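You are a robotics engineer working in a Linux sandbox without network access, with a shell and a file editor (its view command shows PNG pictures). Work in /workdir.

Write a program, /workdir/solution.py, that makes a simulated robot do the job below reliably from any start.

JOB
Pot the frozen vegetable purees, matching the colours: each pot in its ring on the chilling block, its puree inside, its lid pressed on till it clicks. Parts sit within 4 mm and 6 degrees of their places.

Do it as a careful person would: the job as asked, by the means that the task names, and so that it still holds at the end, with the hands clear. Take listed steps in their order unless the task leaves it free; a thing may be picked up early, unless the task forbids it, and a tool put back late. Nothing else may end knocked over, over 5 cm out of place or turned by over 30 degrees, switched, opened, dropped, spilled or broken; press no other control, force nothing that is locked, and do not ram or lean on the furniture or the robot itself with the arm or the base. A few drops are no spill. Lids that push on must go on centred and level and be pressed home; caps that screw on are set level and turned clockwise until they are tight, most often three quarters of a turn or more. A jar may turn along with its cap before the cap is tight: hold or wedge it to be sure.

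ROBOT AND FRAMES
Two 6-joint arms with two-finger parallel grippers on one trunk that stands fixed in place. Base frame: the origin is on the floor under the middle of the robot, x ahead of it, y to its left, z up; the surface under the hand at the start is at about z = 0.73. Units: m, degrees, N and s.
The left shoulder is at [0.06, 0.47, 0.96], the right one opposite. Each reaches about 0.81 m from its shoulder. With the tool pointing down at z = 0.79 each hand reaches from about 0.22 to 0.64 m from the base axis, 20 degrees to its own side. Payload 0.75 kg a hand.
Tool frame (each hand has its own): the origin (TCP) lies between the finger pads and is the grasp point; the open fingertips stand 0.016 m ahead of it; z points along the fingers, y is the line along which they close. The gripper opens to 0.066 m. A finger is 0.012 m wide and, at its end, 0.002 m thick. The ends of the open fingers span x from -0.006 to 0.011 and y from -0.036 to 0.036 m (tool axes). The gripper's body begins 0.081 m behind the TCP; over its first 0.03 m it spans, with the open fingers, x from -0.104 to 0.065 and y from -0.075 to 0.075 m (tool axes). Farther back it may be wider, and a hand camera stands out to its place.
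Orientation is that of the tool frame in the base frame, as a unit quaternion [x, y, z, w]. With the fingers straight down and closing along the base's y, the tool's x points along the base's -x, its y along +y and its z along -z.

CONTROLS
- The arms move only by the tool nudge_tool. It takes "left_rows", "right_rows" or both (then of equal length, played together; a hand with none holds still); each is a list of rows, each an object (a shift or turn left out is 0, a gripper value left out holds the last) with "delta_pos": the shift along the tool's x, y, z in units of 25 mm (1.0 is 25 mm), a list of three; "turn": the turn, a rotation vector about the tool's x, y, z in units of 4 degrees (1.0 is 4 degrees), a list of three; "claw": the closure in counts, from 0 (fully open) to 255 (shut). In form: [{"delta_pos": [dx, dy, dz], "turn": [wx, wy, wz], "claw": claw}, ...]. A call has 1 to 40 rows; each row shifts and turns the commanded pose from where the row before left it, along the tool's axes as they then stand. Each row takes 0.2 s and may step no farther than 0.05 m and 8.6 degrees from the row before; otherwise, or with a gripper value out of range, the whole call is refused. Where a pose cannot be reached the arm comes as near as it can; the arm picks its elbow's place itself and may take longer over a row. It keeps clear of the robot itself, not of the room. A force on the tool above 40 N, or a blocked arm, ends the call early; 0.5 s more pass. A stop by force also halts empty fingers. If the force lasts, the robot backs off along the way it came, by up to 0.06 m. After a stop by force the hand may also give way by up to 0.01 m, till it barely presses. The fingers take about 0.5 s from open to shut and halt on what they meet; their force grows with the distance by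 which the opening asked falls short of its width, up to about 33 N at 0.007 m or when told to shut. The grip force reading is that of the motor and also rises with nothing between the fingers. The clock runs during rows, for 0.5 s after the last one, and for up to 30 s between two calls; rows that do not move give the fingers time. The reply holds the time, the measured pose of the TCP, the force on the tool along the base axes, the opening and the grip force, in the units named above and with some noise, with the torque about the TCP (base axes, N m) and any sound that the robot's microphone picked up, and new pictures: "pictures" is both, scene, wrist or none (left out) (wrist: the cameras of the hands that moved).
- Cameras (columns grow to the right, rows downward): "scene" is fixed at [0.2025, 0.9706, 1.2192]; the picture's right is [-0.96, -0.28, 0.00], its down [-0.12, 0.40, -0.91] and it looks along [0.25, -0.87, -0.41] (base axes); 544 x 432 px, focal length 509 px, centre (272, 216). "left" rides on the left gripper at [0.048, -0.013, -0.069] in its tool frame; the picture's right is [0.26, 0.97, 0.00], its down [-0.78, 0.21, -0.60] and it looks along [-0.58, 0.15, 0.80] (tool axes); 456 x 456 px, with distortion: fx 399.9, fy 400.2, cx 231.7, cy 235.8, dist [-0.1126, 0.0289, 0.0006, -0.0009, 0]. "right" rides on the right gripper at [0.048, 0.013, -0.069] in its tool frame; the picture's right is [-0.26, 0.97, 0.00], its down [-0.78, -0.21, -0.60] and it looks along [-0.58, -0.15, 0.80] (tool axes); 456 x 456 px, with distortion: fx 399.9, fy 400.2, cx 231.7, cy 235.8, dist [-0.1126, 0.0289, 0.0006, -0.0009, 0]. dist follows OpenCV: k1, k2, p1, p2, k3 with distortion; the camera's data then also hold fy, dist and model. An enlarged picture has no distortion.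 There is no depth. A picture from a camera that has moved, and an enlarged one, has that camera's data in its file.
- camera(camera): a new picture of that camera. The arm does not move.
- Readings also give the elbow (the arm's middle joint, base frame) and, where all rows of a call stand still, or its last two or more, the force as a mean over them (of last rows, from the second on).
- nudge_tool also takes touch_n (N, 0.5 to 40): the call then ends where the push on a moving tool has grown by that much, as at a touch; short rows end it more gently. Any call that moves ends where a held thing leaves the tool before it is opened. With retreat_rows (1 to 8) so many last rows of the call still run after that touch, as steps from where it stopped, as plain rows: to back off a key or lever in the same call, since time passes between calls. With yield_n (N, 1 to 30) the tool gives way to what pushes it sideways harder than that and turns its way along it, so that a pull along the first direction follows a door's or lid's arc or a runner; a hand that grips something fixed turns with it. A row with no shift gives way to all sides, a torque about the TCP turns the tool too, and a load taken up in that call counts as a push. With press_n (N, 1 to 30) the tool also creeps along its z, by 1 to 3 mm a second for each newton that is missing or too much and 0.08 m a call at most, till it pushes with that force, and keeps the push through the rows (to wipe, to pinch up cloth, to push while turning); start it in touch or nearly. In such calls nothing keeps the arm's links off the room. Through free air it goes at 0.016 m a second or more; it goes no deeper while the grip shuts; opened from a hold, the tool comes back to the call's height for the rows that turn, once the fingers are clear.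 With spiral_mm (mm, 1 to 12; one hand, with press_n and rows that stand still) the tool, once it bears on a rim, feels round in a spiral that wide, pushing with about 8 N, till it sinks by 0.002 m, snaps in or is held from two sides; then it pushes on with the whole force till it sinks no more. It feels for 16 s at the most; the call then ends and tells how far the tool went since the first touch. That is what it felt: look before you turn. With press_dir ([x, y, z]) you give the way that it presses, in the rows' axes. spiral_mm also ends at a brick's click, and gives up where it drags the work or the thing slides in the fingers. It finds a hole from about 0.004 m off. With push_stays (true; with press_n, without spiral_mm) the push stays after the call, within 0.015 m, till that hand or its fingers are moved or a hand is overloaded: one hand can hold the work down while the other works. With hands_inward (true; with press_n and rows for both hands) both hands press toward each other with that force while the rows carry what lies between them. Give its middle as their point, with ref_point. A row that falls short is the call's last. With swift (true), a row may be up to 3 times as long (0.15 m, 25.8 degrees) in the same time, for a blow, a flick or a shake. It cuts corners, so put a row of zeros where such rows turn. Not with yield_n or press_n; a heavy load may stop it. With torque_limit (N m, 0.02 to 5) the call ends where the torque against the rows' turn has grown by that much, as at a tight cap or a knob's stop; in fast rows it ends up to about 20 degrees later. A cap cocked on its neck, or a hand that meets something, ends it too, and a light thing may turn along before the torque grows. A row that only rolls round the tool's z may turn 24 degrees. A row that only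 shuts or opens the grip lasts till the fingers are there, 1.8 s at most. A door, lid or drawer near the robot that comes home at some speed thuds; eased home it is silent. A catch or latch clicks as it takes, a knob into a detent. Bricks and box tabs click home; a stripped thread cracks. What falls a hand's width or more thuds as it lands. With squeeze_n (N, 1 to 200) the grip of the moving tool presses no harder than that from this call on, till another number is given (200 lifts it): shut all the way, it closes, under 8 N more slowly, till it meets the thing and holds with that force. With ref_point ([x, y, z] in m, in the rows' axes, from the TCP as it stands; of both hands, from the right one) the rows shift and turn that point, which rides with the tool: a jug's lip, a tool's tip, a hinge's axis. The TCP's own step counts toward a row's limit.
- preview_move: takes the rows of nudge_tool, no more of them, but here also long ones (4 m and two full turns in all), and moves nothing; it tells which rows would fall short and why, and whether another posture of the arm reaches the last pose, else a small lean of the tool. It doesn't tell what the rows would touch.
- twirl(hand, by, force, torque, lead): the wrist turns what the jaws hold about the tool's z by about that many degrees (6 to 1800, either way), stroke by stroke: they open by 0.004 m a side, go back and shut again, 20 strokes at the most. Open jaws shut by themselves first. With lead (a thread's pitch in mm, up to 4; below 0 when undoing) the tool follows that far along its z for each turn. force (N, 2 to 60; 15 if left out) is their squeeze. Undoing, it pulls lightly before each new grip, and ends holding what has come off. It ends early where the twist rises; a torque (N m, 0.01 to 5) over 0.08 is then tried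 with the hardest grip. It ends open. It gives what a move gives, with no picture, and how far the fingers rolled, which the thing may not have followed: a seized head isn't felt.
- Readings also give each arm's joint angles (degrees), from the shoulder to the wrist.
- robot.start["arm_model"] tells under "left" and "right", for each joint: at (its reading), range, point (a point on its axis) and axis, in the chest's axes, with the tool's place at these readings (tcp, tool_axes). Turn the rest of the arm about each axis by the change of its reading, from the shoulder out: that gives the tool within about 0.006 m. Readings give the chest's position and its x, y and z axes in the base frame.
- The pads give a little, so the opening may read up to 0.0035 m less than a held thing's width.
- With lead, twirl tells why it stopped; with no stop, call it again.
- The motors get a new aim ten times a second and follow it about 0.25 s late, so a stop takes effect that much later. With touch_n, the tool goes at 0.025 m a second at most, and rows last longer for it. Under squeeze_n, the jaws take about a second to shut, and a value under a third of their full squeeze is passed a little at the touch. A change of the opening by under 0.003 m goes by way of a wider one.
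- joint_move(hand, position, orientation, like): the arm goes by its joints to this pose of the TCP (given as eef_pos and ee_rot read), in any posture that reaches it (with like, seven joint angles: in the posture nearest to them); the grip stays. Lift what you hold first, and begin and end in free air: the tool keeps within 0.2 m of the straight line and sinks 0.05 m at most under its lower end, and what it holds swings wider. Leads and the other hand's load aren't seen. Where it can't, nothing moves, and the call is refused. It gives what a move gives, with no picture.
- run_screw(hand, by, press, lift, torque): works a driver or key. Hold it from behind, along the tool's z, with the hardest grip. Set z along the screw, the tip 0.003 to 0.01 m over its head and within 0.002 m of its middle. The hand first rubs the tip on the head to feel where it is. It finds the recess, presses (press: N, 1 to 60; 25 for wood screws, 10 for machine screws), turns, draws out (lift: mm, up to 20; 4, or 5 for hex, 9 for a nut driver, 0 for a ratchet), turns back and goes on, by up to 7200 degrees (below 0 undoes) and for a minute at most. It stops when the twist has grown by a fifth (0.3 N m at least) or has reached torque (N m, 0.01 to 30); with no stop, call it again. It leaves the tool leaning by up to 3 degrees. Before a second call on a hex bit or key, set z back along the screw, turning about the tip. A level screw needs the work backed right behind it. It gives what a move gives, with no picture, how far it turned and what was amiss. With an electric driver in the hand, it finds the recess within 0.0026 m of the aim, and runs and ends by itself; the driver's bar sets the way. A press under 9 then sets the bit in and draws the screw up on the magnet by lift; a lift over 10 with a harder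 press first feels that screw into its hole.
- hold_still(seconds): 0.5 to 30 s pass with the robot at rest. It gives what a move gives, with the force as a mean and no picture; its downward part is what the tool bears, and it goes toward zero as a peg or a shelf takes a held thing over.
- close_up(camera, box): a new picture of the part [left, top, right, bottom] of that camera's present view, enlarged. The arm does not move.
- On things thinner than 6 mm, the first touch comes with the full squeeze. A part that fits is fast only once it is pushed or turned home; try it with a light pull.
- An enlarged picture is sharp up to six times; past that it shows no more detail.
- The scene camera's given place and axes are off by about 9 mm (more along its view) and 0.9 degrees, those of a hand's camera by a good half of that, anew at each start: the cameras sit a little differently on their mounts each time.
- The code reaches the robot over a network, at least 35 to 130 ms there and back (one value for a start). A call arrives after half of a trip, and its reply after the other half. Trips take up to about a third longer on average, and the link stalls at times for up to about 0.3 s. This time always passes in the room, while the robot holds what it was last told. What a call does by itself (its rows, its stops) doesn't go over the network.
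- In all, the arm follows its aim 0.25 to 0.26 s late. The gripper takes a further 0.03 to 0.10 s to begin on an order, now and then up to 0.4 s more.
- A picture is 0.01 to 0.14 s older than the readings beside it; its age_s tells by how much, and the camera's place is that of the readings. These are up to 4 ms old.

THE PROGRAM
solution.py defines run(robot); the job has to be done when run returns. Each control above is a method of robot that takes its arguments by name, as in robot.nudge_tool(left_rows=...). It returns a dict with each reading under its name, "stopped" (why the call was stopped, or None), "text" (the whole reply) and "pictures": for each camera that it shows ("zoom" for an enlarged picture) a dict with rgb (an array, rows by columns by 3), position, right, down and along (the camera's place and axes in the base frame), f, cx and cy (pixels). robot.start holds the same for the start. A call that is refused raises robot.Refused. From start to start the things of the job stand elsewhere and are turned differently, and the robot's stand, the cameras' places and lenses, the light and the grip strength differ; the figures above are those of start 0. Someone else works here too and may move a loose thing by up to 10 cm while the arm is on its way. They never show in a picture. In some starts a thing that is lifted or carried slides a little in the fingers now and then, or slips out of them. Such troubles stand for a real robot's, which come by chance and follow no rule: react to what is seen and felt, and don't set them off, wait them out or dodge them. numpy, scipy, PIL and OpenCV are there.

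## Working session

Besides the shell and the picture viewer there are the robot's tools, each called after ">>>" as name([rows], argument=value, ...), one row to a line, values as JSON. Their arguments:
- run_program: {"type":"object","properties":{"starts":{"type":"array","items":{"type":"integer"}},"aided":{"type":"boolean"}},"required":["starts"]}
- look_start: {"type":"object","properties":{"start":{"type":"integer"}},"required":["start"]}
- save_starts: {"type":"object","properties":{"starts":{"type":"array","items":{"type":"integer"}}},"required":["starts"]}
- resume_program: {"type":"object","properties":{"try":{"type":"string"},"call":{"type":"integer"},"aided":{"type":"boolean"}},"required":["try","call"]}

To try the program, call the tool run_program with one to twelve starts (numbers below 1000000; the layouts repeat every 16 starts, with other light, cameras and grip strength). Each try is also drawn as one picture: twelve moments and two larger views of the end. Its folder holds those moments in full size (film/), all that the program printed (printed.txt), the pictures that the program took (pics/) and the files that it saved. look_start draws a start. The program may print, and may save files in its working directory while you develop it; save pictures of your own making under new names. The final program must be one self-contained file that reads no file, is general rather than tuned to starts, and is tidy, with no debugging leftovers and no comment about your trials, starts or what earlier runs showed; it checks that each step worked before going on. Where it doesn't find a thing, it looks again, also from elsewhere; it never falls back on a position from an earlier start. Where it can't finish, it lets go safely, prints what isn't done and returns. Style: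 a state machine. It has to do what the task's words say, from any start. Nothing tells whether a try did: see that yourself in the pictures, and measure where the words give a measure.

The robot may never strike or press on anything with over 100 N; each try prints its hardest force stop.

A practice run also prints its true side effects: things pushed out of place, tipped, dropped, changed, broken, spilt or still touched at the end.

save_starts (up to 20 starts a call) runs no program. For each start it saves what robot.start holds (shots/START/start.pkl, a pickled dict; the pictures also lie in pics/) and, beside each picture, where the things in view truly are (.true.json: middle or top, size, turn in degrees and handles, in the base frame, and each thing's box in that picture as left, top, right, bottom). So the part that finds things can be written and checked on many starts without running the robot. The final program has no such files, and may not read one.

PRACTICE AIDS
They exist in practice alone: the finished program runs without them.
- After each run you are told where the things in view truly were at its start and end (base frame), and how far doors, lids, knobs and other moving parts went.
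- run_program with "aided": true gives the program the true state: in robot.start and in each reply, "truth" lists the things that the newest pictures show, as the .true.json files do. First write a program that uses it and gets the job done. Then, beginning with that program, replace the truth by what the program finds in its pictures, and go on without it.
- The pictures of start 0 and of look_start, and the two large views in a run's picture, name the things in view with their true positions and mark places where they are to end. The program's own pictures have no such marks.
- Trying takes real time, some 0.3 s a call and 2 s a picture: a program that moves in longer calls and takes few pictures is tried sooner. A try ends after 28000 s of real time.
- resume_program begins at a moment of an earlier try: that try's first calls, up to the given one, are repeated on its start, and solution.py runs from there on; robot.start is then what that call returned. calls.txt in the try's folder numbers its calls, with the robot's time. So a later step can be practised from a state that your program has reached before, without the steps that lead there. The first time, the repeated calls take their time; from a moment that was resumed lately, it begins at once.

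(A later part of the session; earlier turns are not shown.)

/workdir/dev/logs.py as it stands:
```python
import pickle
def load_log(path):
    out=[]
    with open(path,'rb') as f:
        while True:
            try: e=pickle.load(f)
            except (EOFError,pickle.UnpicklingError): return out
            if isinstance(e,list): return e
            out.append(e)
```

```bash
cd /workdir; cat src/d_hand.py src/e_bench.py
```

```text
# ---------------------------------------------------------------- one arm

class Trouble(Exception):
    """A step did not work out; the job looks at the scene again before it goes on."""


def reading_of(reply, side):
    return np.array(reply[f"{side}_eef_pos"], float), Rotation.from_quat(reply[f"{side}_ee_rot"]).as_matrix()


def camera_pose(picture):
    axes = np.column_stack([picture["right"], picture["down"], picture["along"]])
    return np.array(picture["position"], float), Rotation.from_matrix(axes).as_matrix()


def claw_for(opening):
    return int(np.clip(round(255 * (1 - opening / FULL_OPENING)), 0, 255))


class Hand:
    """One arm with its gripper and camera. Poses going in and out are true poses.

    Friction lets each joint rest anywhere in a band around its command. The hand keeps track of the
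    command and of both ends of each band, and leads every joint by the end it is moving toward.
    """
    ROW_SHIFT, ROW_TURN = 0.045, 8.0 * DEG
    LEARNING = np.array([0.2, 0.6, 0.4, 0.0, 0.0, 0.0])
    SHOULDER_STOP = 69.8 * DEG
    DRAW_IN = np.array([0.0, -1.0, 2.1, 0.0, -1.1, 0.0])  # eases the shoulder off its stop, keeping the hand's height
    COMPLIANCE = np.array([0.3, 0.3, 0.33, 0.5, 0.35, 0.5]) * DEG  # per newton metre
    TAKE_UP = np.array([0.6, 0.35, 0.0, 0.15, 0.15, 0.0]) * DEG  # the most friction that one inch takes up
    STUCK_BELOW = np.array([0.025, 0.025, 0.04, 0.2, 0.1, 0.3]) * DEG

    def __init__(self, robot, side, calibration):
        self.robot, self.side, self.calibration = robot, side, calibration
        self.outward = 1.0 if side == "left" else -1.0
        self.reply = robot.start
        picture = robot.start["pictures"][side]
        self.lens = Lens(picture)
        (position, tool), (eye, axes) = self.reading, camera_pose(picture)
        self.mount = self.given_mount = tool.T @ (eye - position), tool.T @ axes
        self.command = self.reading
        self.band_shift = np.zeros((2, 6))
        self.heard = ""

    @property
    def reading(self):
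        return reading_of(self.reply, self.side)

    @property
    def pose(self):
        return self.calibration.true_pose(self.side, self.reading)

    @property
    def joints(self):
        return inverse(self.side, self.reading)

    @property
    def opening(self):
        return float(self.reply[f"{self.side}_opening"])

    def joints_for(self, pose, rounds=3):
        return inverse(self.side, self.calibration.reading_for(self.side, pose, rounds))

    def miss(self, pose, point=FINGER_CORNER):
        """How far a point that rides with the tool is from where this pose would put it."""
        position, tool = self.pose
        return position + tool @ point - pose[0] - pose[1] @ point

    def band(self, q):
        """Joint angle minus command, for joints that are rising (first row) and falling (second row)."""
        reach = flat_distance(forward(self.side, q)[0], SHOULDERS[self.side])
        return np.array([[-0.28, 0.9 * reach, 0.0, -0.25, -0.1, -0.4],
                         [0.28, 3.3 * reach, 1.1, 0.25, 0.3, 0.4]]) * DEG + self.band_shift

    def view(self, picture):
        eye, axes = camera_pose(picture)
        tool = axes @ self.given_mount[1].T
        reading = eye - tool @ self.given_mount[0], tool
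        return View(picture["rgb"], self.lens, self.mount, self.side, reading,
                    self.calibration.true_pose(self.side, reading), self.opening)

    def picture(self):
        return self.robot.camera(camera=self.side)["pictures"][self.side]

    def look(self):
        return self.view(self.picture())

    def send(self, rows):
        for first in range(0, len(rows), 40):
            self.reply = self.robot.nudge_tool(**{f"{self.side}_rows": rows[first:first + 40]})
            self.heard += str(self.reply.get("heard", ""))
            if self.reply["stopped"]:
                self.recentre()
                raise Trouble(self.reply["stopped"])

    def recentre(self):
        """Takes the command to be wherever it would hold the arm as it stands."""
        q = self.joints
        self.command = forward(self.side, q - self.band(q).mean(axis=0))
        self.band_shift[:] = 0

    def rows_through(self, commands):
        rows = []
        for q in commands:
            position, tool = forward(self.side, q)
            shift, turn = position - self.command[0], rotation_vector(self.command[1].T @ tool)
            count = int(max(np.linalg.norm(shift) / self.ROW_SHIFT, np.linalg.norm(turn) / self.ROW_TURN)) + 1
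            for k in range(count):
                axes = self.command[1] @ rotation(turn * k / count)
                rows.append({"delta_pos": (axes.T @ shift / count / 0.025).tolist(),
                             "turn": (turn / count / (4 * DEG)).tolist()})
            self.command = position, tool
        return rows

    def follow(self, path, opening=None, learn=True):
        """Takes the joints through a list of angles, leading each by its friction."""
        reached, command = self.joints, inverse(self.side, self.command)
        heading, run = np.zeros(6), np.zeros(6)
        commands = []
        for q in path:
            q = q + max(q[1] - self.SHOULDER_STOP, 0) * self.DRAW_IN
            moves = np.abs(q - reached) > self.STUCK_BELOW
            now = np.where(moves, np.sign(q - reached), heading)
            run = np.where(now == heading, run, 0) + moves * np.abs(q - reached)
            heading, reached = now, np.where(moves, q, reached)
            rising, falling = self.band(q)
            command = np.where(moves, q - np.where(heading > 0, rising, falling), command)
            commands.append(command)
        rows = self.rows_through(commands) + [{}]
        if opening is not None:
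            rows[0]["claw"] = claw_for(opening)
        self.send(rows)
        if learn:
            q = self.joints
            lag, band = q - command, self.band(q)
            for end, direction in enumerate((1, -1)):
                slid = (heading == direction) & (run > 0.5 * DEG)
                self.band_shift[end] += self.LEARNING * slid * np.clip(lag - band[end], -DEG, DEG)

    def swing_path(self, goal, bow):
        """Joint angles that swing the hand about the shoulder, drawn in by `bow` on the way and never dipping."""
        def spread_out(q):
            _, points, (tcp, _) = chain(self.side, q)
            wrist = points[3] - SHOULDERS[self.side]
            return np.array([q[0], np.hypot(wrist[0], wrist[1]), wrist[2], q[3], q[1] + q[2] + q[4], q[5], tcp[2]])

        def gather(t):
            waist, out, up, roll, pitch, turn, tcp_z = a + (b - a) * t
            out = max(out - 2 * bow * np.sqrt(max(t * (1 - t), 0)), min(out, 0.2))
            for _ in range(2):
                shoulder, elbow = arm_angles(out, up)
                q = np.array([waist, shoulder, elbow, roll, max(pitch - shoulder - elbow, least_pitch), turn])
                up += tcp_z - forward(self.side, q)[0][2]
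            return q

        a, b, least_pitch = spread_out(self.joints), spread_out(goal), min(self.joints[4], goal[4])
        count = int(np.max(np.abs(b - a) / [3.5 * DEG, 0.03, 0.03, 6 * DEG, 5 * DEG, 6 * DEG, 0.03]) + bow / 0.02) + 3
        return [gather(t) for t in eased(count)]

    def travel(self, pose, opening=None):
        """A long move through free air that keeps the hand and its load off the instruction card and the wall."""
        def room(q):
            pose = forward(self.side, q)
            hull = hull_at(pose)
            return min(card_distance(hull).min(), card_distance(pose[0]) - 0.035, wall_distance(hull).min() + 0.015)

        goal = self.joints_for(pose)
        enough = min(0.03, room(self.joints), room(goal)) - 0.003
        paths = [self.swing_path(goal, bow) for bow in (0.0, 0.03, 0.06, 0.09, 0.12)]
        self.follow(max(paths, key=lambda path: min(enough, *map(room, path))), opening)
        if np.linalg.norm(self.miss(pose)) > 0.02:
            raise Trouble("the arm fell short")

    def glide(self, pose, step=0.015, opening=None, learn=True):
        """A straight move, by about `step` a row."""
        start, end = self.reading, self.calibration.reading_for(self.side, pose)
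        shift, turn = end[0] - start[0], rotation_vector(end[1] @ start[1].T)
        count = int(max(np.linalg.norm(shift) / step, np.linalg.norm(turn) / (4 * DEG))) + 2
        path = [inverse(self.side, (start[0] + t * shift, rotation(t * turn) @ start[1])) for t in eased(count)]
        self.follow(path, opening, learn)

    def inch(self, miss):
        """Takes back a small miss with the joints that unsettle the arm least; it can sink, but not rise."""
        q, command = self.joints, inverse(self.side, self.command)
        sinks = miss[2] > 0.002
        share = np.array([1.0, sinks, 0.0, 0.5, 1.5, 0.0])
        turn = -0.8 * share * (np.linalg.pinv(jacobian(self.side, q)[:2 + sinks] * share, 0.03) @ miss[:2 + sinks])
        way, size = np.sign(turn) * (np.abs(turn) > self.STUCK_BELOW / 2), np.abs(turn)
        wanted = way * (q + turn - np.where(way > 0, *self.band(q)) - command)
        self.send(self.rows_through([command + way * np.clip(wanted, 0.6 * size, size + self.TAKE_UP)]) + [{}])

    def line_up(self, pose, tolerance, point=FINGER_CORNER, leeway=0.0035):
        """Brings a point that rides with the tool over its place, and within `leeway` of its height."""
        for step in range(20):
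            miss = self.miss(pose, point)
            if np.linalg.norm(miss[:2]) < tolerance * (1 + max(step - 7, 0) / 12) and abs(miss[2]) < leeway:
                note("  steps", step)
                return
            if miss[2] < -leeway or miss[2] > 0.012 or np.linalg.norm(miss[:2]) > 0.006 or step % 8 == 7:
                self.glide(raised(pose, leeway), 0.012)
            else:
                self.inch(miss)
        raise Trouble("the hand would not line up")

    def lower(self, pose, point=FINGER_CORNER):
        """Goes gently down to a pose that something may keep it from; returns how far above it the hand stays."""
        if self.miss(pose, point)[2] > 0.014:
            self.glide(raised(pose, 0.002), 0.008, learn=False)
        for _ in range(4):
            miss = self.miss(pose, point)
            if miss[2] < 0.0025 and np.linalg.norm(miss[:2]) < 0.0035:
                break
            self.inch(miss)
        return self.miss(pose, point)[2]

    def bear_down(self, force):
        """Winds the joints up so that the tool, which is in touch, presses straight down with about this force."""
        q = self.joints
        start = inverse(self.side, self.command)
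        end = q - self.band(q).mean(axis=0) - self.COMPLIANCE * jacobian(self.side, q)[2] * force
        self.send(self.rows_through([start + (end - start) * t for t in (0.4, 0.7, 1.0)]) + [{}])

    def jump(self, pose):
        """A move by the robot's own joint motion, after which the command is known exactly."""
        reading = self.calibration.reading_for(self.side, pose)
        q = inverse(self.side, reading) / DEG
        like = [-self.outward * q[0], q[1], 0.0, q[2], -self.outward * q[3], q[4], -self.outward * q[5]]
        self.reply = self.robot.joint_move(hand=self.side, position=reading[0].tolist(), like=[float(a) for a in like],
                                           orientation=Rotation.from_matrix(reading[1]).as_quat().tolist())
        self.command = reading
        self.band_shift[:] = 0

    def set_fingers(self, opening):
        self.send([{"claw": claw_for(opening)}, {}])

    def grips(self, shape):
        return abs(self.opening - (2 * shape.radius - 0.0015)) < 0.005


def eased(count):
    """Shares of a move done after each of `count` rows, with a gentle start and end."""
    t = np.arange(1, count + 1) / count
    return t - 0.7 * np.sin(2 * np.pi * t) / (2 * np.pi)


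# ---------------------------------------------------------------- what is known of the table

def name_of(shape, colour):
    return f"{colour} {shape.name}"


class Bench:
    """The block with its coloured rings, the parts seated on it, and the loose parts."""

    def __init__(self, calibration):
        self.calibration = calibration
        self.rings = {}      # colour: centre in the block's axes
        self.seated = {}     # name: part in the block's axes
        self.loose = {}      # name: part
        self.last_seen = {}  # name: place

    @property
    def block_pose(self):
        x, y, yaw = self.calibration.block
        return np.array([x, y, 0.0]), about_z(yaw)

    def block_distance(self, points):
        position, axes = self.block_pose
        return box_distance((points - position) @ axes, 0.0, BLOCK_HALF)

    def parts(self):
        return [*self.loose.values(), *(part.moved(self.block_pose) for part in self.seated.values())]

    def goal(self, shape, colour, foot_z):
        """A part over its ring or, if that holds its pot already, over the pot."""
        pot = self.seated.get(name_of(POT, colour))
        x, y, _ = pot.middle if pot else self.rings[colour]
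        z = foot_z + (np.clip(pot.foot[2] - POT.seat_z, -0.002, 0.002) if pot else 0.0)
        return Part(shape, np.array([x, y, z + shape.height / 2]), colour=colour).moved(self.block_pose)

    def note(self, part):
        self.loose[part.name] = part if part.tilt > 4.5 * DEG else replace(part, axis=UP)
        self.last_seen[part.name] = part.middle

    def seat(self, part):
        self.loose.pop(part.name, None)
        self.seated[part.name] = part.relative_to(self.block_pose)
        self.last_seen[part.name] = part.middle

    def track_block(self, view, hidden=(), start=None):
        """Refines the calibration by the rings in a picture. False if they are not where they should be."""
        bare = view.without(part.body(0.002) for part in [*self.parts(), *hidden])
        expected, spread = self.calibration.expect(view.side, view.reading)
        fit = fit_block(bare, expected, spread, (8, 5, 3, 2, 2), start if start is None else np.r_[expected[:6], start])
        if fit.seen["rings"] < 0.06:
            return start is None
        surprise = (fit.values - expected) @ np.linalg.solve(spread, fit.values - expected)
        note("  block", fit.seen["rings"], fit.support["rings"], surprise)
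        if fit.support["rings"] < 0.6 or surprise > 150:
            return False
        self.calibration.absorb(view.side, view.reading, fit.values, fit.spread)
        view.set_pose(self.calibration.true_pose(view.side, view.reading))
        return True

    def find_block(self, view, anew, least=0.6):
        """Looks for the block anywhere in a picture. False if it does not show well."""
        guess, score = spot_block(view)
        if score < least:
            return False
        yaw = self.calibration.block[2]
        guess[2] = yaw + (guess[2] - yaw + np.pi / 2) % np.pi - np.pi / 2
        if anew:
            self.calibration.release_block(guess)
        return self.track_block(view, start=guess)

    def read_rings(self, views):
        band = circle((RING_OUTER + RING_INNER) / 2)
        costs = []
        for centre in RING_CENTRES:
            samples = [view.colours(on_block(self.calibration.block, centre + band)) for view in views]
            costs.append(np.mean([colour_costs(colours) for colours in samples if len(colours) > 20], axis=0))
        self.rings = {COLOURS[colour]: RING_CENTRES[ring] for ring, colour in zip(*linear_sum_assignment(costs))}

    def on_table(self, place):
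        return self.block_distance(place) > 0 and card_distance(np.r_[place[:2], TABLE_Z]) > -0.01

    def update(self, views):
        """Notes the loose parts that these pictures show, and returns their names."""
        things = one_each([s for view in views for s in spot_parts(view, (TABLE_Z + BOARD_Z) / 2, self.on_table)])
        seen = []
        for shape in SHAPES:
            mine = [s for s in things if s.part.shape is shape]
            colours = [colour for colour in COLOURS if name_of(shape, colour) not in self.seated]
            costs = np.array([[self.doubt(s, colour) for colour in colours] for s in mine]).reshape(len(mine), len(colours))
            for row, column in zip(*linear_sum_assignment(np.minimum(costs, 12))):
                if costs[row, column] < 12:
                    part = replace(mine[row].part, colour=colours[column])
                    self.note(part)
                    seen.append(part.name)
        return seen

    def refind(self, view, guess, within):
        """Notes a loose part afresh if it shows near the guess, in its colour."""
        sighting = find_part(view, guess, within, least=0.62)
        if sighting is None:
            return False
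        colours = skin(view, sighting.part)
        if len(colours) < 30 or colour_costs(colours)[COLOURS.index(guess.colour)] > 6:
            return False
        self.note(sighting.part)
        return True

    def doubt(self, sighting, colour):
        """How much speaks against a sighting being the part of this colour."""
        known = self.loose.get(name_of(sighting.part.shape, colour))
        elsewhere = known is not None and flat_distance(known.middle, sighting.part.middle) > 0.025
        return sighting.costs[COLOURS.index(colour)] + (8 + 8 * elsewhere) * max(0.9 - sighting.merit, 0) + 6 * elsewhere

    def confirm(self, view, shape, colour):
        """The part as a slanting view shows it in its seat, or None if it does not sit there."""
        seat = self.goal(shape, colour, shape.seat_z)
        if shape is PUREE:
            pot = find_part(view, replace(self.goal(POT, colour, POT.seat_z), shape=FILLED_POT), 0.005,
                            may_tip=False, least=0.45)
            if pot is None:
                return None
            self.seat(replace(pot.part, shape=POT))
            note("  pot again", pot.part.middle, pot.quality)
            seat = self.goal(shape, colour, shape.seat_z)
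            plan = Plan(view, seat.top[2], seat.top, 0.035)
            peaks = [(flat_distance(place, seat.top), score) for place, score in plan.peaks(plan.circles(shape.mark[0]), 0.2, 0.002)]
            note("puree", pot.quality, np.array(peaks[:2]))
            return seat if any(distance < 0.005 and score > 0.5 for distance, score in peaks) else None
        sighting = find_part(view, seat, 0.008)
        if sighting is None:
            return None
        part = sighting.part
        note("confirm", part.name, (part.middle - seat.middle) * 1000, part.tilt / DEG, sighting.quality)
        seated = flat_distance(part.middle, seat.middle) < 0.004 and abs(part.middle[2] - seat.middle[2]) < 0.005
        return part if seated and part.tilt < 6 * DEG else None
```

```bash
cd /workdir; cat src/f_plan.py
```

```text
# ---------------------------------------------------------------- choosing poses

LEANS = np.r_[10:38:4, 38:52:2] * DEG
TURNS = np.outer((1, -1), np.r_[4:20:4, 22:180:10]).ravel() * DEG  # of a hand's heading from its arm's


def headings(hand, place):
    return bearing(hand.side, place) + TURNS


def hold_at(part, lean, height):
    """A part in the axes of a tool that leans so and has the corner of its fingertips at a height on the part."""
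    tool = leaning(0.0, lean)
    return replace(part, middle=FINGER_CORNER + tool.T @ [0.0015, 0, part.shape.height / 2 - height], axis=tool.T @ UP)


def hand_pose(hold, part, heading):
    """The pose of a hand with this heading at which what it holds coincides with `part`."""
    level = leaning(heading, 0.0)
    tool = swing(UP, part.axis) @ swing(level @ hold.axis, UP) @ level
    return part.middle - tool @ hold.middle, tool


def strain(q):
    """How awkward a posture is: near 0 if it is comfortable, infinite if the arm cannot take it."""
    waist, shoulder, elbow, roll, pitch, turn = np.abs(q[0]) / DEG, *(q[1:3] / DEG), *(np.abs(q[3:]) / DEG)
    if not (waist < 110 and -60 < shoulder < 70.8 and 26 < elbow < 165 and roll < 160 and 9 < pitch < 115 and turn < 168):
        return np.inf
    excess = np.array([(shoulder - 63) / 4, (55 - elbow) / 15, (elbow - 140) / 20, (28 - pitch) / 10,
                       (roll - 80) / 50, (turn - 155) / 12])
    return float(np.sum(np.maximum(excess, 0) ** 2))


@dataclass
class Move:
    """One hand's carrying of a part to its seat or, for want of reach, to a spot on the table."""
    cost: float
    hand: Hand = None
    hold: Part = None
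    heading: float = 0.0
    goal: Part = None
    to_seat: bool = True


class Planner:
    """Rates the hands' poses by posture and by the room around them, apart from the named parts.

    Poses like the shunned ones, at which something has gone wrong, cost extra.
    """

    def __init__(self, bench, ignoring=(), shunned=()):
        self.bench, self.shunned = bench, shunned
        self.others = [part for part in bench.parts() if part.name not in ignoring]
        self.columns = np.array([[*part.middle[:2], part.shape.radius + 0.004 + np.sin(part.tilt) * part.shape.height / 2,
                                  max(part.body()[:, 2].max(), ground_under(part.middle) + part.shape.height)]
                                 for part in self.others]).reshape(-1, 4)
        self.tables = {}

    def crowding(self, pose):
        points, room = hull_at(pose), HAND_HULL[:, 3]
        x, y, z = points.T
        at_x, at_y, radius, top = self.columns.T[:, :, None]
        gaps = np.vstack([z - TABLE_Z, card_distance(points), wall_distance(points), np.maximum(x - PLATFORM_X, z - PLATFORM_Z),
                          np.maximum(self.bench.block_distance(points) - 0.002, z - BLOCK_Z),
                          np.maximum(np.hypot(x - at_x, y - at_y) - radius, z - top)])
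        boards = np.array([np.maximum(box_distance(points, *board) - 0.004, z - BOARD_Z) for board in BOARDS])
        slack, board_slack = (((g - room) / (0.001 + 0.5 * room)).min(axis=1) for g in (gaps, boards))
        return np.inf if slack.min() < -1 else 3 * (np.exp(-slack).sum() + np.exp(-np.maximum(board_slack, -0.7)).sum())

    def height_error(self, part):
        """How much higher a loose part must truly stand than it was measured, to rest on the table or a board."""
        if self.bench.block_distance(part.middle) < part.shape.radius:
            return 0.0
        lowest = part.body()[:, 2].min()
        return (BOARD_Z if part.tilt < 1e-3 and lowest > (TABLE_Z + BOARD_Z) / 2 else TABLE_Z) - lowest

    def rate(self, hand, pose, height_error=0.0):
        """The cost of a pose, and its joint angles."""
        q = inverse(hand.side, pose)
        if q[2] < ELBOW_BEND + 1e-3:
            return np.inf, q
        cost = self.crowding(raised(pose, height_error))
        if cost < np.inf:
            q = hand.joints_for(pose, rounds=1)
            cost += sum(2.0 for position, tool in self.shunned
                        if np.linalg.norm(position - pose[0]) < 0.08 and np.trace(tool.T @ pose[1]) > 2.85)
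        return cost + strain(q), q

    def easiest(self, hand, poses, near):
        """Of some poses, each with a cost of its own, the best for an arm that comes from joint angles `near`."""
        rated = [(self.rate(hand, pose), own, k) for k, (pose, own) in enumerate(poses)]
        return min((cost + own + 0.5 * np.abs(q - near).sum(), k) for (cost, q), own, k in rated)

    def best_heading(self, hand, hold, part):
        options = headings(hand, part.middle)
        cost, k = self.easiest(hand, [(hand_pose(hold, part, heading), 0.0) for heading in options], hand.joints)
        return cost, options[k]

    def viewpoint(self, hand, target, eye_z, near=None):
        """Cost and pose of a look at a place, slanting enough to show how a part there leans."""
        poses = []
        for lean, heading in product((42, 34, 26), headings(hand, target)):
            tool = leaning(heading, lean * DEG)
            ray = tool @ hand.mount[1] @ [0.0, -0.2, 1.0]
            poses.append(((target + ray * (eye_z - target[2]) / ray[2] - tool @ hand.mount[0], tool), (42 - lean) / 6))
        cost, k = self.easiest(hand, poses, hand.joints if near is None else near)
        return cost, poses[k][0]

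    def table(self, hand, part):
        """Cost and last joint angle of holding a part where it is, by lean and heading."""
        if (hand, part) not in self.tables:
            holds, error = [hold_at(part, lean, part.shape.grip_height) for lean in LEANS], self.height_error(part)
            rated = [[self.rate(hand, hand_pose(hold, part, heading), error) for heading in headings(hand, part.middle)]
                     for hold in holds]
            self.tables[hand, part] = np.array([[(cost, q[5]) for cost, q in row] for row in rated]).transpose(2, 0, 1)
        return self.tables[hand, part]

    def leg(self, hand, part, goal):
        """The best way for one hand to carry a part to a goal."""
        (pick, pick_turn), (place, place_turn) = self.table(hand, part), self.table(hand, goal)
        pick = pick + 0.3 * (pick_turn * hand.outward > 0) + 0.5 * ((LEANS[:, None] - 26 * DEG) / (14 * DEG)) ** 2
        total = pick[:, :, None] + place[:, None, :] + 0.08 * (pick_turn[:, :, None] - place_turn[:, None, :]) ** 2
        lean, heading, _ = np.unravel_index(total.argmin(), total.shape)
        return Move(total.min(), hand, hold_at(part, LEANS[lean], part.shape.grip_height), headings(hand, part.middle)[heading], goal)

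    def free_spots(self, part):
        """The part as it would stand at the roomiest flat places between the arms."""
        spots = []
        for x, y in product(np.arange(0.27, 0.66, 0.015), np.arange(-0.30, 0.301, 0.015)):
            place = np.array([x, y, TABLE_Z])
            to_boards = min(box_distance(place, *board) for board in BOARDS)
            to_parts = min((flat_distance(place, other.middle) - other.shape.radius for other in self.others), default=1.0)
            room = min(abs(to_boards) - 0.004, self.bench.block_distance(place), card_distance(place), to_parts - 0.005)
            if room > part.shape.radius + 0.016:
                place[2] = ground_under(place) + part.shape.height / 2
                spots.append((min(room, 0.075) - 0.1 * abs(y) - 0.03 * x, replace(part, middle=place, axis=UP)))
        chosen = []
        for _, spot in sorted(spots, key=lambda item: -item[0]):
            if len(chosen) < 10 and all(flat_distance(spot.middle, other.middle) > 0.055 for other in chosen):
                chosen.append(spot)
        return chosen

    def sketch(self, hands, part, seat):
        """A first idea of which hand takes a part, and how."""
        direct = min((self.leg(hand, part, seat) for hand in hands), key=lambda move: move.cost)
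        return direct if direct.cost < 6 else min((self.leg(hand, part, part) for hand in hands), key=lambda move: move.cost)

    def plan(self, hand, hands, part, seat, directly=True):
        """The first move, by one hand, of the best way to seat a part; its cost is infinite if there is none."""
        best = self.leg(hand, part, seat) if directly else Move(np.inf)
        to_beat = best.cost
        for spot in self.free_spots(part) if to_beat > 6 else ():
            first = self.leg(hand, part, spot)
            if 4 + first.cost < to_beat:
                total = 4 + first.cost + min(self.leg(second, spot, seat).cost for second in hands)
                if total < to_beat:
                    best, to_beat = replace(first, to_seat=False), total
        return best
```

```bash
cd /workdir; cat src/g_job.py; cat dev/rec.py; cat dev/replay.py
```

```text
# ---------------------------------------------------------------- the job

class State(Enum):
    SURVEY = auto()
    CHOOSE = auto()
    SEARCH = auto()
    APPROACH = auto()
    GRASP = auto()
    CARRY = auto()
    SET_DOWN = auto()
    VERIFY = auto()
    PRESS = auto()
    RECOVER = auto()
    FIND_BLOCK = auto()
    INSPECT = auto()
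    DONE = auto()


class OutOfSight(Trouble):
    """No hand can take its camera to a place."""


# Places of the hand for looking over the table: distance from the shoulder and outward bearing in degrees.
SURVEY_STATIONS = ((0.34, 12), (0.58, 7), (0.62, -3), (0.62, -18), (0.62, -38), (0.62, -62), (0.34, -20))
SEARCH_PLACES = [np.array([x, y, BOARD_Z]) for x in (0.27, 0.43, 0.59, 0.74) for y in np.arange(-0.54, 0.55, 0.18)
                 if card_distance(np.array([x, y, TABLE_Z])) > 0]
CARRY_Z = 0.812    # of a carried part's underside
LOOK_Z = 0.96      # of the camera for a close look
MOST_SETBACKS = 9  # for any one part


class Job:
    """The state machine. Each state's method does one step, checks it, and returns the next state."""

    def __init__(self, robot):
        self.robot = robot
        self.calibration = Calibration()
        self.bench = Bench(self.calibration)
        self.hands = [Hand(robot, side, self.calibration) for side in SHOULDERS]
        self.hand = None    # the one at work; the other is parked
        self.shape, self.colour = None, None  # of the part in work
        self.move = None
        self.origin = None  # the part in work as it stood
        self.held = None    # the same in tool axes, while the hand holds it
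        self.snags = 0      # setbacks since it was taken
        self.block_misses = 0
        self.nudged = set()  # colours of the pots that may have shifted since they were measured
        self.setbacks = Counter()
        self.blocked = {}    # name: how many parts were seated when no hand could take it
        self.shunned = defaultdict(list)  # name: poses of the hand at which something went wrong

    @property
    def name(self):
        return name_of(self.shape, self.colour) if self.shape else "survey"

    def run(self):
        state = State.SURVEY
        while state is not State.DONE and sum(self.setbacks.values()) < 8 * MOST_SETBACKS:
            try:
                state = getattr(self, state.name.lower())()
            except (Trouble, self.robot.Refused) as trouble:
                print(f"{self.name}, {state.name.lower()}: {trouble}")
                self.setbacks[self.name] += 1
                state = State.RECOVER
        self.finish()

    # ---- helpers

    def planner(self):
        return Planner(self.bench, (self.name, name_of(POT, self.colour)), self.shunned[self.name])

    @staticmethod
    def station(hand, distance, azimuth, z=1.06):
        angle = azimuth * DEG * hand.outward
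        position = SHOULDERS[hand.side] * [1, 1, 0] + [distance * np.cos(angle), distance * np.sin(angle), z]
        return position, leaning(angle + 20 * DEG * hand.outward, 34 * DEG)

    def use(self, hand):
        """Parks the other hand, if that one was at work."""
        if self.hand not in (None, hand):
            self.hand.travel(self.station(self.hand, *SURVEY_STATIONS[0]))
        self.hand = hand

    def observe(self, target, eye_z=LOOK_Z, hands=None, near=None):
        """Takes the handiest camera over a place and returns its view."""
        planner = Planner(self.bench, shunned=self.shunned[self.name])
        options = [(*planner.viewpoint(hand, target, eye_z, near), hand) for hand in hands or self.hands]
        cost, pose, hand = min(options, key=lambda option: option[0] + 3 * (option[2] is not self.hand))
        if cost == np.inf:
            raise OutOfSight("no hand can look there")
        self.use(hand)
        hand.travel(pose, None if self.held else FULL_OPENING)
        return hand.look()

    def check_block(self, view, hidden=()):
        self.block_misses = 0 if self.bench.track_block(view, hidden) else self.block_misses + 1
        if self.block_misses:
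            raise Trouble("the block is not where it was")

    def check_hold(self):
        """Measures how the part sits in the fingers; returns the view."""
        if not self.hand.grips(self.shape):
            raise Trouble("the part has left the fingers")
        view = self.hand.look()
        sighting = find_part(view, self.held.moved(view.pose), 0.015, may_tip=self.shape is POT, least=0.45)
        if sighting is None:
            raise Trouble("the part does not show between the fingers")
        hold = sighting.part.relative_to(view.pose)
        note("  hold", (hold.middle - self.held.middle) * 1000, angle_between(hold.axis, self.held.axis) / DEG, sighting.quality)
        self.held = hold if self.shape is POT else replace(hold, axis=self.held.axis)
        return view

    def let_go(self):
        """Lowers what the hand holds until it rests on something, and opens the fingers."""
        hand = self.hand
        lowest = raised(hand.pose, TABLE_Z - self.held.moved(hand.pose).foot[2])
        for gap in np.r_[hand.miss(lowest)[2] - 0.01:0:-0.01, 0]:
            if hand.lower(raised(lowest, gap)) > 0.005:
                break
        self.release()

    def release(self):
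        self.bench.last_seen[self.name], self.held = self.held.moved(self.hand.pose).middle, None
        self.hand.set_fingers(FULL_OPENING)
        self.hand.glide(raised(self.hand.pose, 0.06))

    # ---- states

    def survey(self):
        """Looks over the table with each hand, finding its camera's mount, the block and the parts."""
        again = self.setbacks["survey"]
        self.calibration.forget()
        for hand in self.hands:
            hand.jump(self.station(hand, *SURVEY_STATIONS[0]))
        self.hand, shots = None, []
        for hand in self.hands:
            self.use(hand)
            pictures = []
            for distance, azimuth in SURVEY_STATIONS:
                hand.travel(self.station(hand, distance - 0.02 * again, azimuth - 5 * again), FULL_OPENING)
                pictures.append(hand.picture())
            hand.mount, support = locate_camera([hand.view(picture) for picture in pictures], hand.given_mount)
            if support < 0.7:
                raise Trouble("the fingers do not show clearly")
            if not any([self.bench.find_block(hand.view(picture), not self.calibration.block.any()) for picture in pictures]):
                raise Trouble("the block does not show")
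            for eye_z, turn in ((1.04, 15), (0.97, 70), (0.92, 25)):
                middle = on_block(self.calibration.block, np.zeros(3))
                near = inverse(hand.side, (middle, leaning(bearing(hand.side, middle) + turn * DEG * hand.outward, 0.7)))
                hand.travel(Planner(self.bench).viewpoint(hand, middle, eye_z, near)[1])
                pictures.append(hand.picture())
                self.check_block(hand.view(pictures[-1]))
            shots += [(hand, picture) for picture in pictures]
        views = [hand.view(picture) for hand, picture in shots]
        self.bench.read_rings(views)
        self.bench.update(views)
        note("survey", self.calibration.block, len(self.bench.loose))
        return State.CHOOSE

    def choose(self):
        """Picks the next part in the card's order: the pots, then the purees, then the lids."""
        for (stage, self.shape), self.colour in product(enumerate(SHAPES), COLOURS):
            ready = stage == 0 or name_of(SHAPES[stage - 1], self.colour) in self.bench.seated
            waits = self.blocked.get(self.name) == len(self.bench.seated) or self.setbacks[self.name] >= MOST_SETBACKS
            if ready and not waits and self.name not in self.bench.seated:
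                return State.APPROACH if self.name in self.bench.loose else State.SEARCH
        return State.INSPECT

    def search(self):
        """Looks for a missing part, first around where it was last seen, then all over the table."""
        last = self.bench.last_seen.get(self.name)
        places = list(SEARCH_PLACES)
        place = places.pop(0) if last is None else np.r_[last[:2], BOARD_Z]
        while True:
            with suppress(OutOfSight):
                if self.name in self.bench.update([self.observe(place, 1.06 - 0.03 * (self.setbacks[self.name] % 3))]):
                    return State.CHOOSE
            if not places:
                self.setbacks[self.name] += 3
                raise Trouble("it is nowhere to be seen")
            anchor = place if last is None else (place + 2 * last) / 3
            place = places.pop(int(np.argmin([flat_distance(other, anchor) for other in places])))

    def approach(self):
        """Looks closely at the part and its neighbours, and plans its move by what shows."""
        part = self.bench.loose[self.name]
        on_pot = self.shape is LID and self.bench.block_distance(part.middle) < 0
        if self.shape is LID and self.colour in self.nudged and not on_pot:
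            self.nudged.remove(self.colour)
            self.bench.confirm(self.look_at_seat(PUREE), PUREE, self.colour)
        seat = self.bench.goal(self.shape, self.colour, self.shape.release_z)
        idea = self.planner().sketch(self.hands, part, seat)
        if idea.cost < np.inf:
            view = self.observe(part.top, hands=[idea.hand], near=idea.hand.joints_for(hand_pose(idea.hold, part, idea.heading)))
        else:
            view = self.observe(part.top)
        if self.name not in self.bench.update([view]) and not self.bench.refind(view, part, 0.015):
            del self.bench.loose[self.name]
            raise Trouble("it is not where it was")
        self.origin, planner = self.bench.loose[self.name], self.planner()
        self.move = planner.plan(self.hand, self.hands, self.origin, seat, directly=not on_pot)
        if self.move.cost < np.inf:
            note("plan", self.name, self.origin.middle, (self.origin.middle - part.middle) * 1000, "tilt", self.origin.tilt / DEG, self.hand.side, self.move.cost,
                 "lean", angle_between(self.move.hold.axis, -UP) / DEG, self.move.heading / DEG, self.move.to_seat or self.move.goal.middle)
            return State.GRASP
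        if planner.sketch([hand for hand in self.hands if hand is not self.hand], self.origin, seat).cost < np.inf:
            raise Trouble("this hand cannot take it")
        self.blocked[self.name] = len(self.bench.seated)
        note("!!! blocked", self.name, self.origin.middle)
        return State.CHOOSE

    def grasp(self):
        hand, move, shape = self.hand, self.move, self.shape
        hand.travel(raised(hand_pose(move.hold, self.origin, move.heading), 0.06, self.origin.axis))
        sighting = find_part(hand.look(), self.origin, 0.012, may_tip=False)
        if sighting is None:
            raise Trouble("it does not show under the hand")
        note("  hover", (sighting.part.middle - self.origin.middle) * 1000, sighting.quality)
        self.origin = sighting.part
        pose = hand_pose(move.hold, self.origin, move.heading)
        hand.line_up(raised(pose, shape.height - shape.grip_height + 0.008, self.origin.axis), 0.002)
        if hand.lower(pose) > 0.004:
            raise Trouble("the fingers met something on the way down")
        note("  down", hand.miss(pose) * 1000, hand.joints / DEG)
        hold = self.origin.relative_to(hand.pose)
        hand.set_fingers(0.0)
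        if not hand.grips(shape):
            raise Trouble("the fingers did not close on it")
        self.held, self.snags = replace(hold, middle=hold.middle * [1, 0, 1], axis=unit(hold.axis * [1, 0, 1])), 0
        del self.bench.loose[self.name]
        hand.glide(raised(pose, max(CARRY_Z - self.origin.foot[2], 0.03)))
        self.check_hold()
        return State.CARRY

    def carry(self):
        if self.move.to_seat:
            self.move.goal = self.bench.goal(self.shape, self.colour, self.shape.release_z)
        cost, self.move.heading = self.planner().best_heading(self.hand, self.held, self.move.goal)
        if cost == np.inf:
            raise Trouble("it cannot be set down as it is held")
        self.hand.travel(raised(hand_pose(self.held, self.move.goal, self.move.heading), CARRY_Z - self.move.goal.foot[2]))
        return State.SET_DOWN

    def set_down(self):
        """Lowers the part into its seat or onto its spot, aiming by fresh pictures, and lets go.

        A lid is let go just over the rim, so that the arm's scatter cannot cock it.
        """
        hand, shape, move = self.hand, self.shape, self.move

        def pose_at(foot_z):
            goal = self.bench.goal(shape, self.colour, foot_z) if move.to_seat else move.goal
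            return raised(hand_pose(self.held, goal, move.heading), 0.0 if move.to_seat else foot_z - goal.foot[2])

        def aim():
            view = self.check_hold()
            if move.to_seat:
                self.check_block(view, [self.held.moved(view.pose)])

        entry_z, release_z = (shape.entry_z, shape.release_z) if move.to_seat else (move.goal.foot[2],) * 2
        self.calibration.loosen_block()
        aim()
        hand.glide(pose_at(entry_z + 0.012))
        aim()
        hand.heard = ""
        hand.line_up(pose_at(entry_z + 0.004), shape.tolerance if move.to_seat else 0.003, self.held.foot)
        note("lined", hand.miss(pose_at(entry_z + 0.004), self.held.foot) * 1000, hand.joints / DEG)
        for foot_z in sorted({max(entry_z - 0.007, release_z), release_z}, reverse=True) if release_z <= entry_z else ():
            short = hand.lower(pose_at(foot_z), self.held.foot)
            note("lower", hand.miss(pose_at(foot_z), self.held.foot) * 1000, hand.reply[f"{hand.side}_force"])
            if short > (0.0045 if move.to_seat else 0.015):
                raise Trouble("it does not go down all the way")
        if not move.to_seat:
            self.bench.note(move.goal)
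        self.release()
        return State.VERIFY if move.to_seat else State.CHOOSE

    def look_at_seat(self, shape):
        seat = self.bench.goal(shape, self.colour, shape.seat_z)
        view = self.observe(seat.top)
        self.check_block(view, [seat])
        return view

    def verify(self):
        """Checks by a slanting look, or by two, that the part sits where it belongs."""
        for _ in range(2):
            view = self.look_at_seat(self.shape)
            part = self.bench.confirm(view, self.shape, self.colour)
            if part is not None:
                self.bench.seat(part)
                return State.PRESS if self.shape is LID else State.CHOOSE
            self.shunned[self.name].append(self.hand.pose)
        self.nudged.add(self.colour)
        self.bench.refind(view, self.bench.goal(self.shape, self.colour, self.shape.entry_z - 0.005), 0.03)
        raise Trouble("it does not sit in its place")

    def press(self):
        """Presses on the middle of the lid with shut fingertips, harder and harder, until it clicks."""
        hand, lid = self.hand, self.bench.goal(LID, self.colour, LID.seat_z)
        self.bench.note(self.bench.seated.pop(self.name).moved(self.bench.block_pose))
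        self.nudged.add(self.colour)
        poses = [(hand_pose(hold_at(lid, lean, LID.height + 0.001), lid, heading), lean / (20 * DEG))
                 for lean, heading in product(LEANS, headings(hand, lid.middle))]
        pose = poses[self.planner().easiest(hand, poses, hand.joints)[1]][0]
        hand.travel(raised(pose, 0.04), 0.0)
        hand.line_up(raised(pose, 0.007), 0.002)
        hand.lower(raised(pose, -0.002))
        for force in (14, 20, 26, 31, 35):
            hand.bear_down(force)
            note("press", force, hand.miss(pose) * 1000, hand.reply[f"{hand.side}_force"], hand.heard)
            if "snap" in hand.heard:
                self.bench.seat(lid)
                break
        hand.glide(raised(pose, 0.06))
        if self.name not in self.bench.seated:
            raise Trouble("it did not click")
        return State.CHOOSE

    def recover(self):
        """Gets the hand out of the work and decides how to go on."""
        if self.shape is None:
            return State.SURVEY if self.setbacks["survey"] < 5 else State.DONE
        hand, self.snags = self.hand, self.snags + 1
        self.shunned[self.name].append(hand.pose)
        if self.held is not None and not hand.grips(self.shape):
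            self.held, self.bench.last_seen[self.name] = None, hand.pose[0]
        if self.held is not None and self.snags > 6:
            self.let_go()
        hand.glide(raised(hand.pose, max(0.86 - hand.pose[0][2], 0.01)), opening=None if self.held else FULL_OPENING)
        hand.jump(raised(hand.pose, 0.01))
        if self.block_misses > 1:
            return State.FIND_BLOCK
        if self.held is None:
            return State.CHOOSE
        if self.snags > 3:
            self.move = replace(self.move, goal=self.origin, to_seat=False)
        return State.CARRY

    def find_block(self):
        """Looks for the block from high above, first where it stood and then around that place."""
        middle = on_block(self.calibration.block, np.zeros(3))
        for place in middle + np.vstack([np.zeros(3), circle(0.07, count=5)]):
            with suppress(OutOfSight):
                if self.bench.find_block(self.observe(place, 1.08, [self.hand]), anew=True, least=0.4):
                    self.block_misses = 0
                    return State.CARRY if self.held else State.CHOOSE
        raise Trouble("the block does not show")

    def inspect(self):
        """Looks once more at each lid, and strikes off any that three looks do not show in its place."""
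        self.shape, view = LID, None
        for self.colour in COLOURS:
            looks = 0
            while self.name in self.bench.seated and not (view and self.bench.confirm(view, LID, self.colour)):
                if looks == 3:
                    del self.bench.seated[self.name]
                    self.setbacks[self.name] = MOST_SETBACKS
                    break
                view, looks = self.look_at_seat(LID), looks + 1
                self.shunned[self.name].append(self.hand.pose)
        return State.DONE

    def finish(self):
        """Lets go of anything held, parks the hand and tells what is not done."""
        with suppress(Trouble, self.robot.Refused):
            if self.held:
                self.let_go()
        with suppress(Trouble, self.robot.Refused):
            self.use(None)
        undone = [name_of(shape, colour) for shape, colour in product(SHAPES, COLOURS)
                  if name_of(shape, colour) not in self.bench.seated]
        print("Not done: " + ", ".join(undone) if undone else "All six pots are filled and their lids have clicked.")


def run(robot):
    Job(robot).run()
"""development only: records every call of a try"""
import pickle, traceback, time
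class Rec:
    def __init__(s,robot):
        s._r=robot;s.start=robot.start;s.Refused=robot.Refused;s.n=-1;s.file=open('log.pkl','wb');s.add('start',{},robot.start)
    def add(s,*e): s.n+=1;pickle.dump(e,s.file);s.file.flush()
    def __getattr__(s,name):
        f=getattr(s._r,name)
        def g(**k):
            try: r=f(**k)
            except s.Refused as e: s.add(name,k,str(e));raise
            s.add(name,k,r);return r
        return g
def recorded(fn):
    def run(robot):
        import builtins
        r=Rec(robot);REC[:]=[r];t=time.time();pr=builtins.print
        builtins.print=lambda *a,**k:note("!!!",*a)
        try: fn(r)
        finally:
            builtins.print=pr
            print([l for l in open('notes.txt') if '!!!' in l][-1].strip(),'| real %.0f s, cpu %.0f s'%(time.time()-t,time.process_time()))
    return run
def note(*a):
    f=lambda x:(np.array2string(x,precision=3 if np.abs(x).max(initial=0)<1 else 1,suppress_small=True,max_line_width=200).replace('\n','') if isinstance(x,np.ndarray) else '%.2f'%x if isinstance(x,float) else str(x))
    open('notes.txt','a').write('[%d] '%REC[0].n+' '.join(map(f,a))+'\n')
REC=[]
"""replays a try's replies into the Job of the current (or a given) source"""
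import pickle,sys,importlib.util,builtins,numpy as np
sys.path.insert(0,'/workdir/dev');sys.path.insert(0,'/workdir')
np.set_printoptions(precision=2,suppress=True,linewidth=200)
from logs import load_log
class End(BaseException): pass
class Replay:
    class Refused(Exception): pass
    def __init__(s,log,stop=None): s.log=log;s.start=log[0][2];s.i=0;s.stop=stop
    def __getattr__(s,name):
        def g(**k):
            if s.i+1>=len(s.log) or s.i==s.stop: raise End('end at %d'%s.i)
            m,kk,r=s.log[s.i+1]
            if m!=name: raise End('call %d is %s, not %s'%(s.i+1,m,name))
            s.i+=1
            if isinstance(r,str): raise s.Refused(r)
            return r
        return g
    def truth(s,back=0): return {t['name']:t for t in s.log[s.i-back][2].get('truth',[])}
def load(path):
    spec=importlib.util.spec_from_file_location('sol',path);m=importlib.util.module_from_spec(spec);sys.modules['sol']=m;spec.loader.exec_module(m);return m
def replay(run,hook=None,src=None,stop=None):
    log=load_log(f'/workdir/runs/{run}/log.pkl');m=load(src or f'/workdir/runs/{run}/solution.py')
    r=Replay(log,stop);job=m.Job(r);m.note=(lambda *a:hook(m,job,r,*a)) if hook else (lambda *a:None)
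    try: job.run()
    except End as e: print(e)
    return m,job,r
VEG={'red':'tomato','green':'pea','orange':'carrot','purple':'beetroot','white':'potato','yellow':'pumpkin'}
def tname(name):
    c,k=name.split();return {'pot':f'{c} freezer pot','lid':f'{c} pot lid','puree':f'frozen {VEG[c]} puree'}[k]
```

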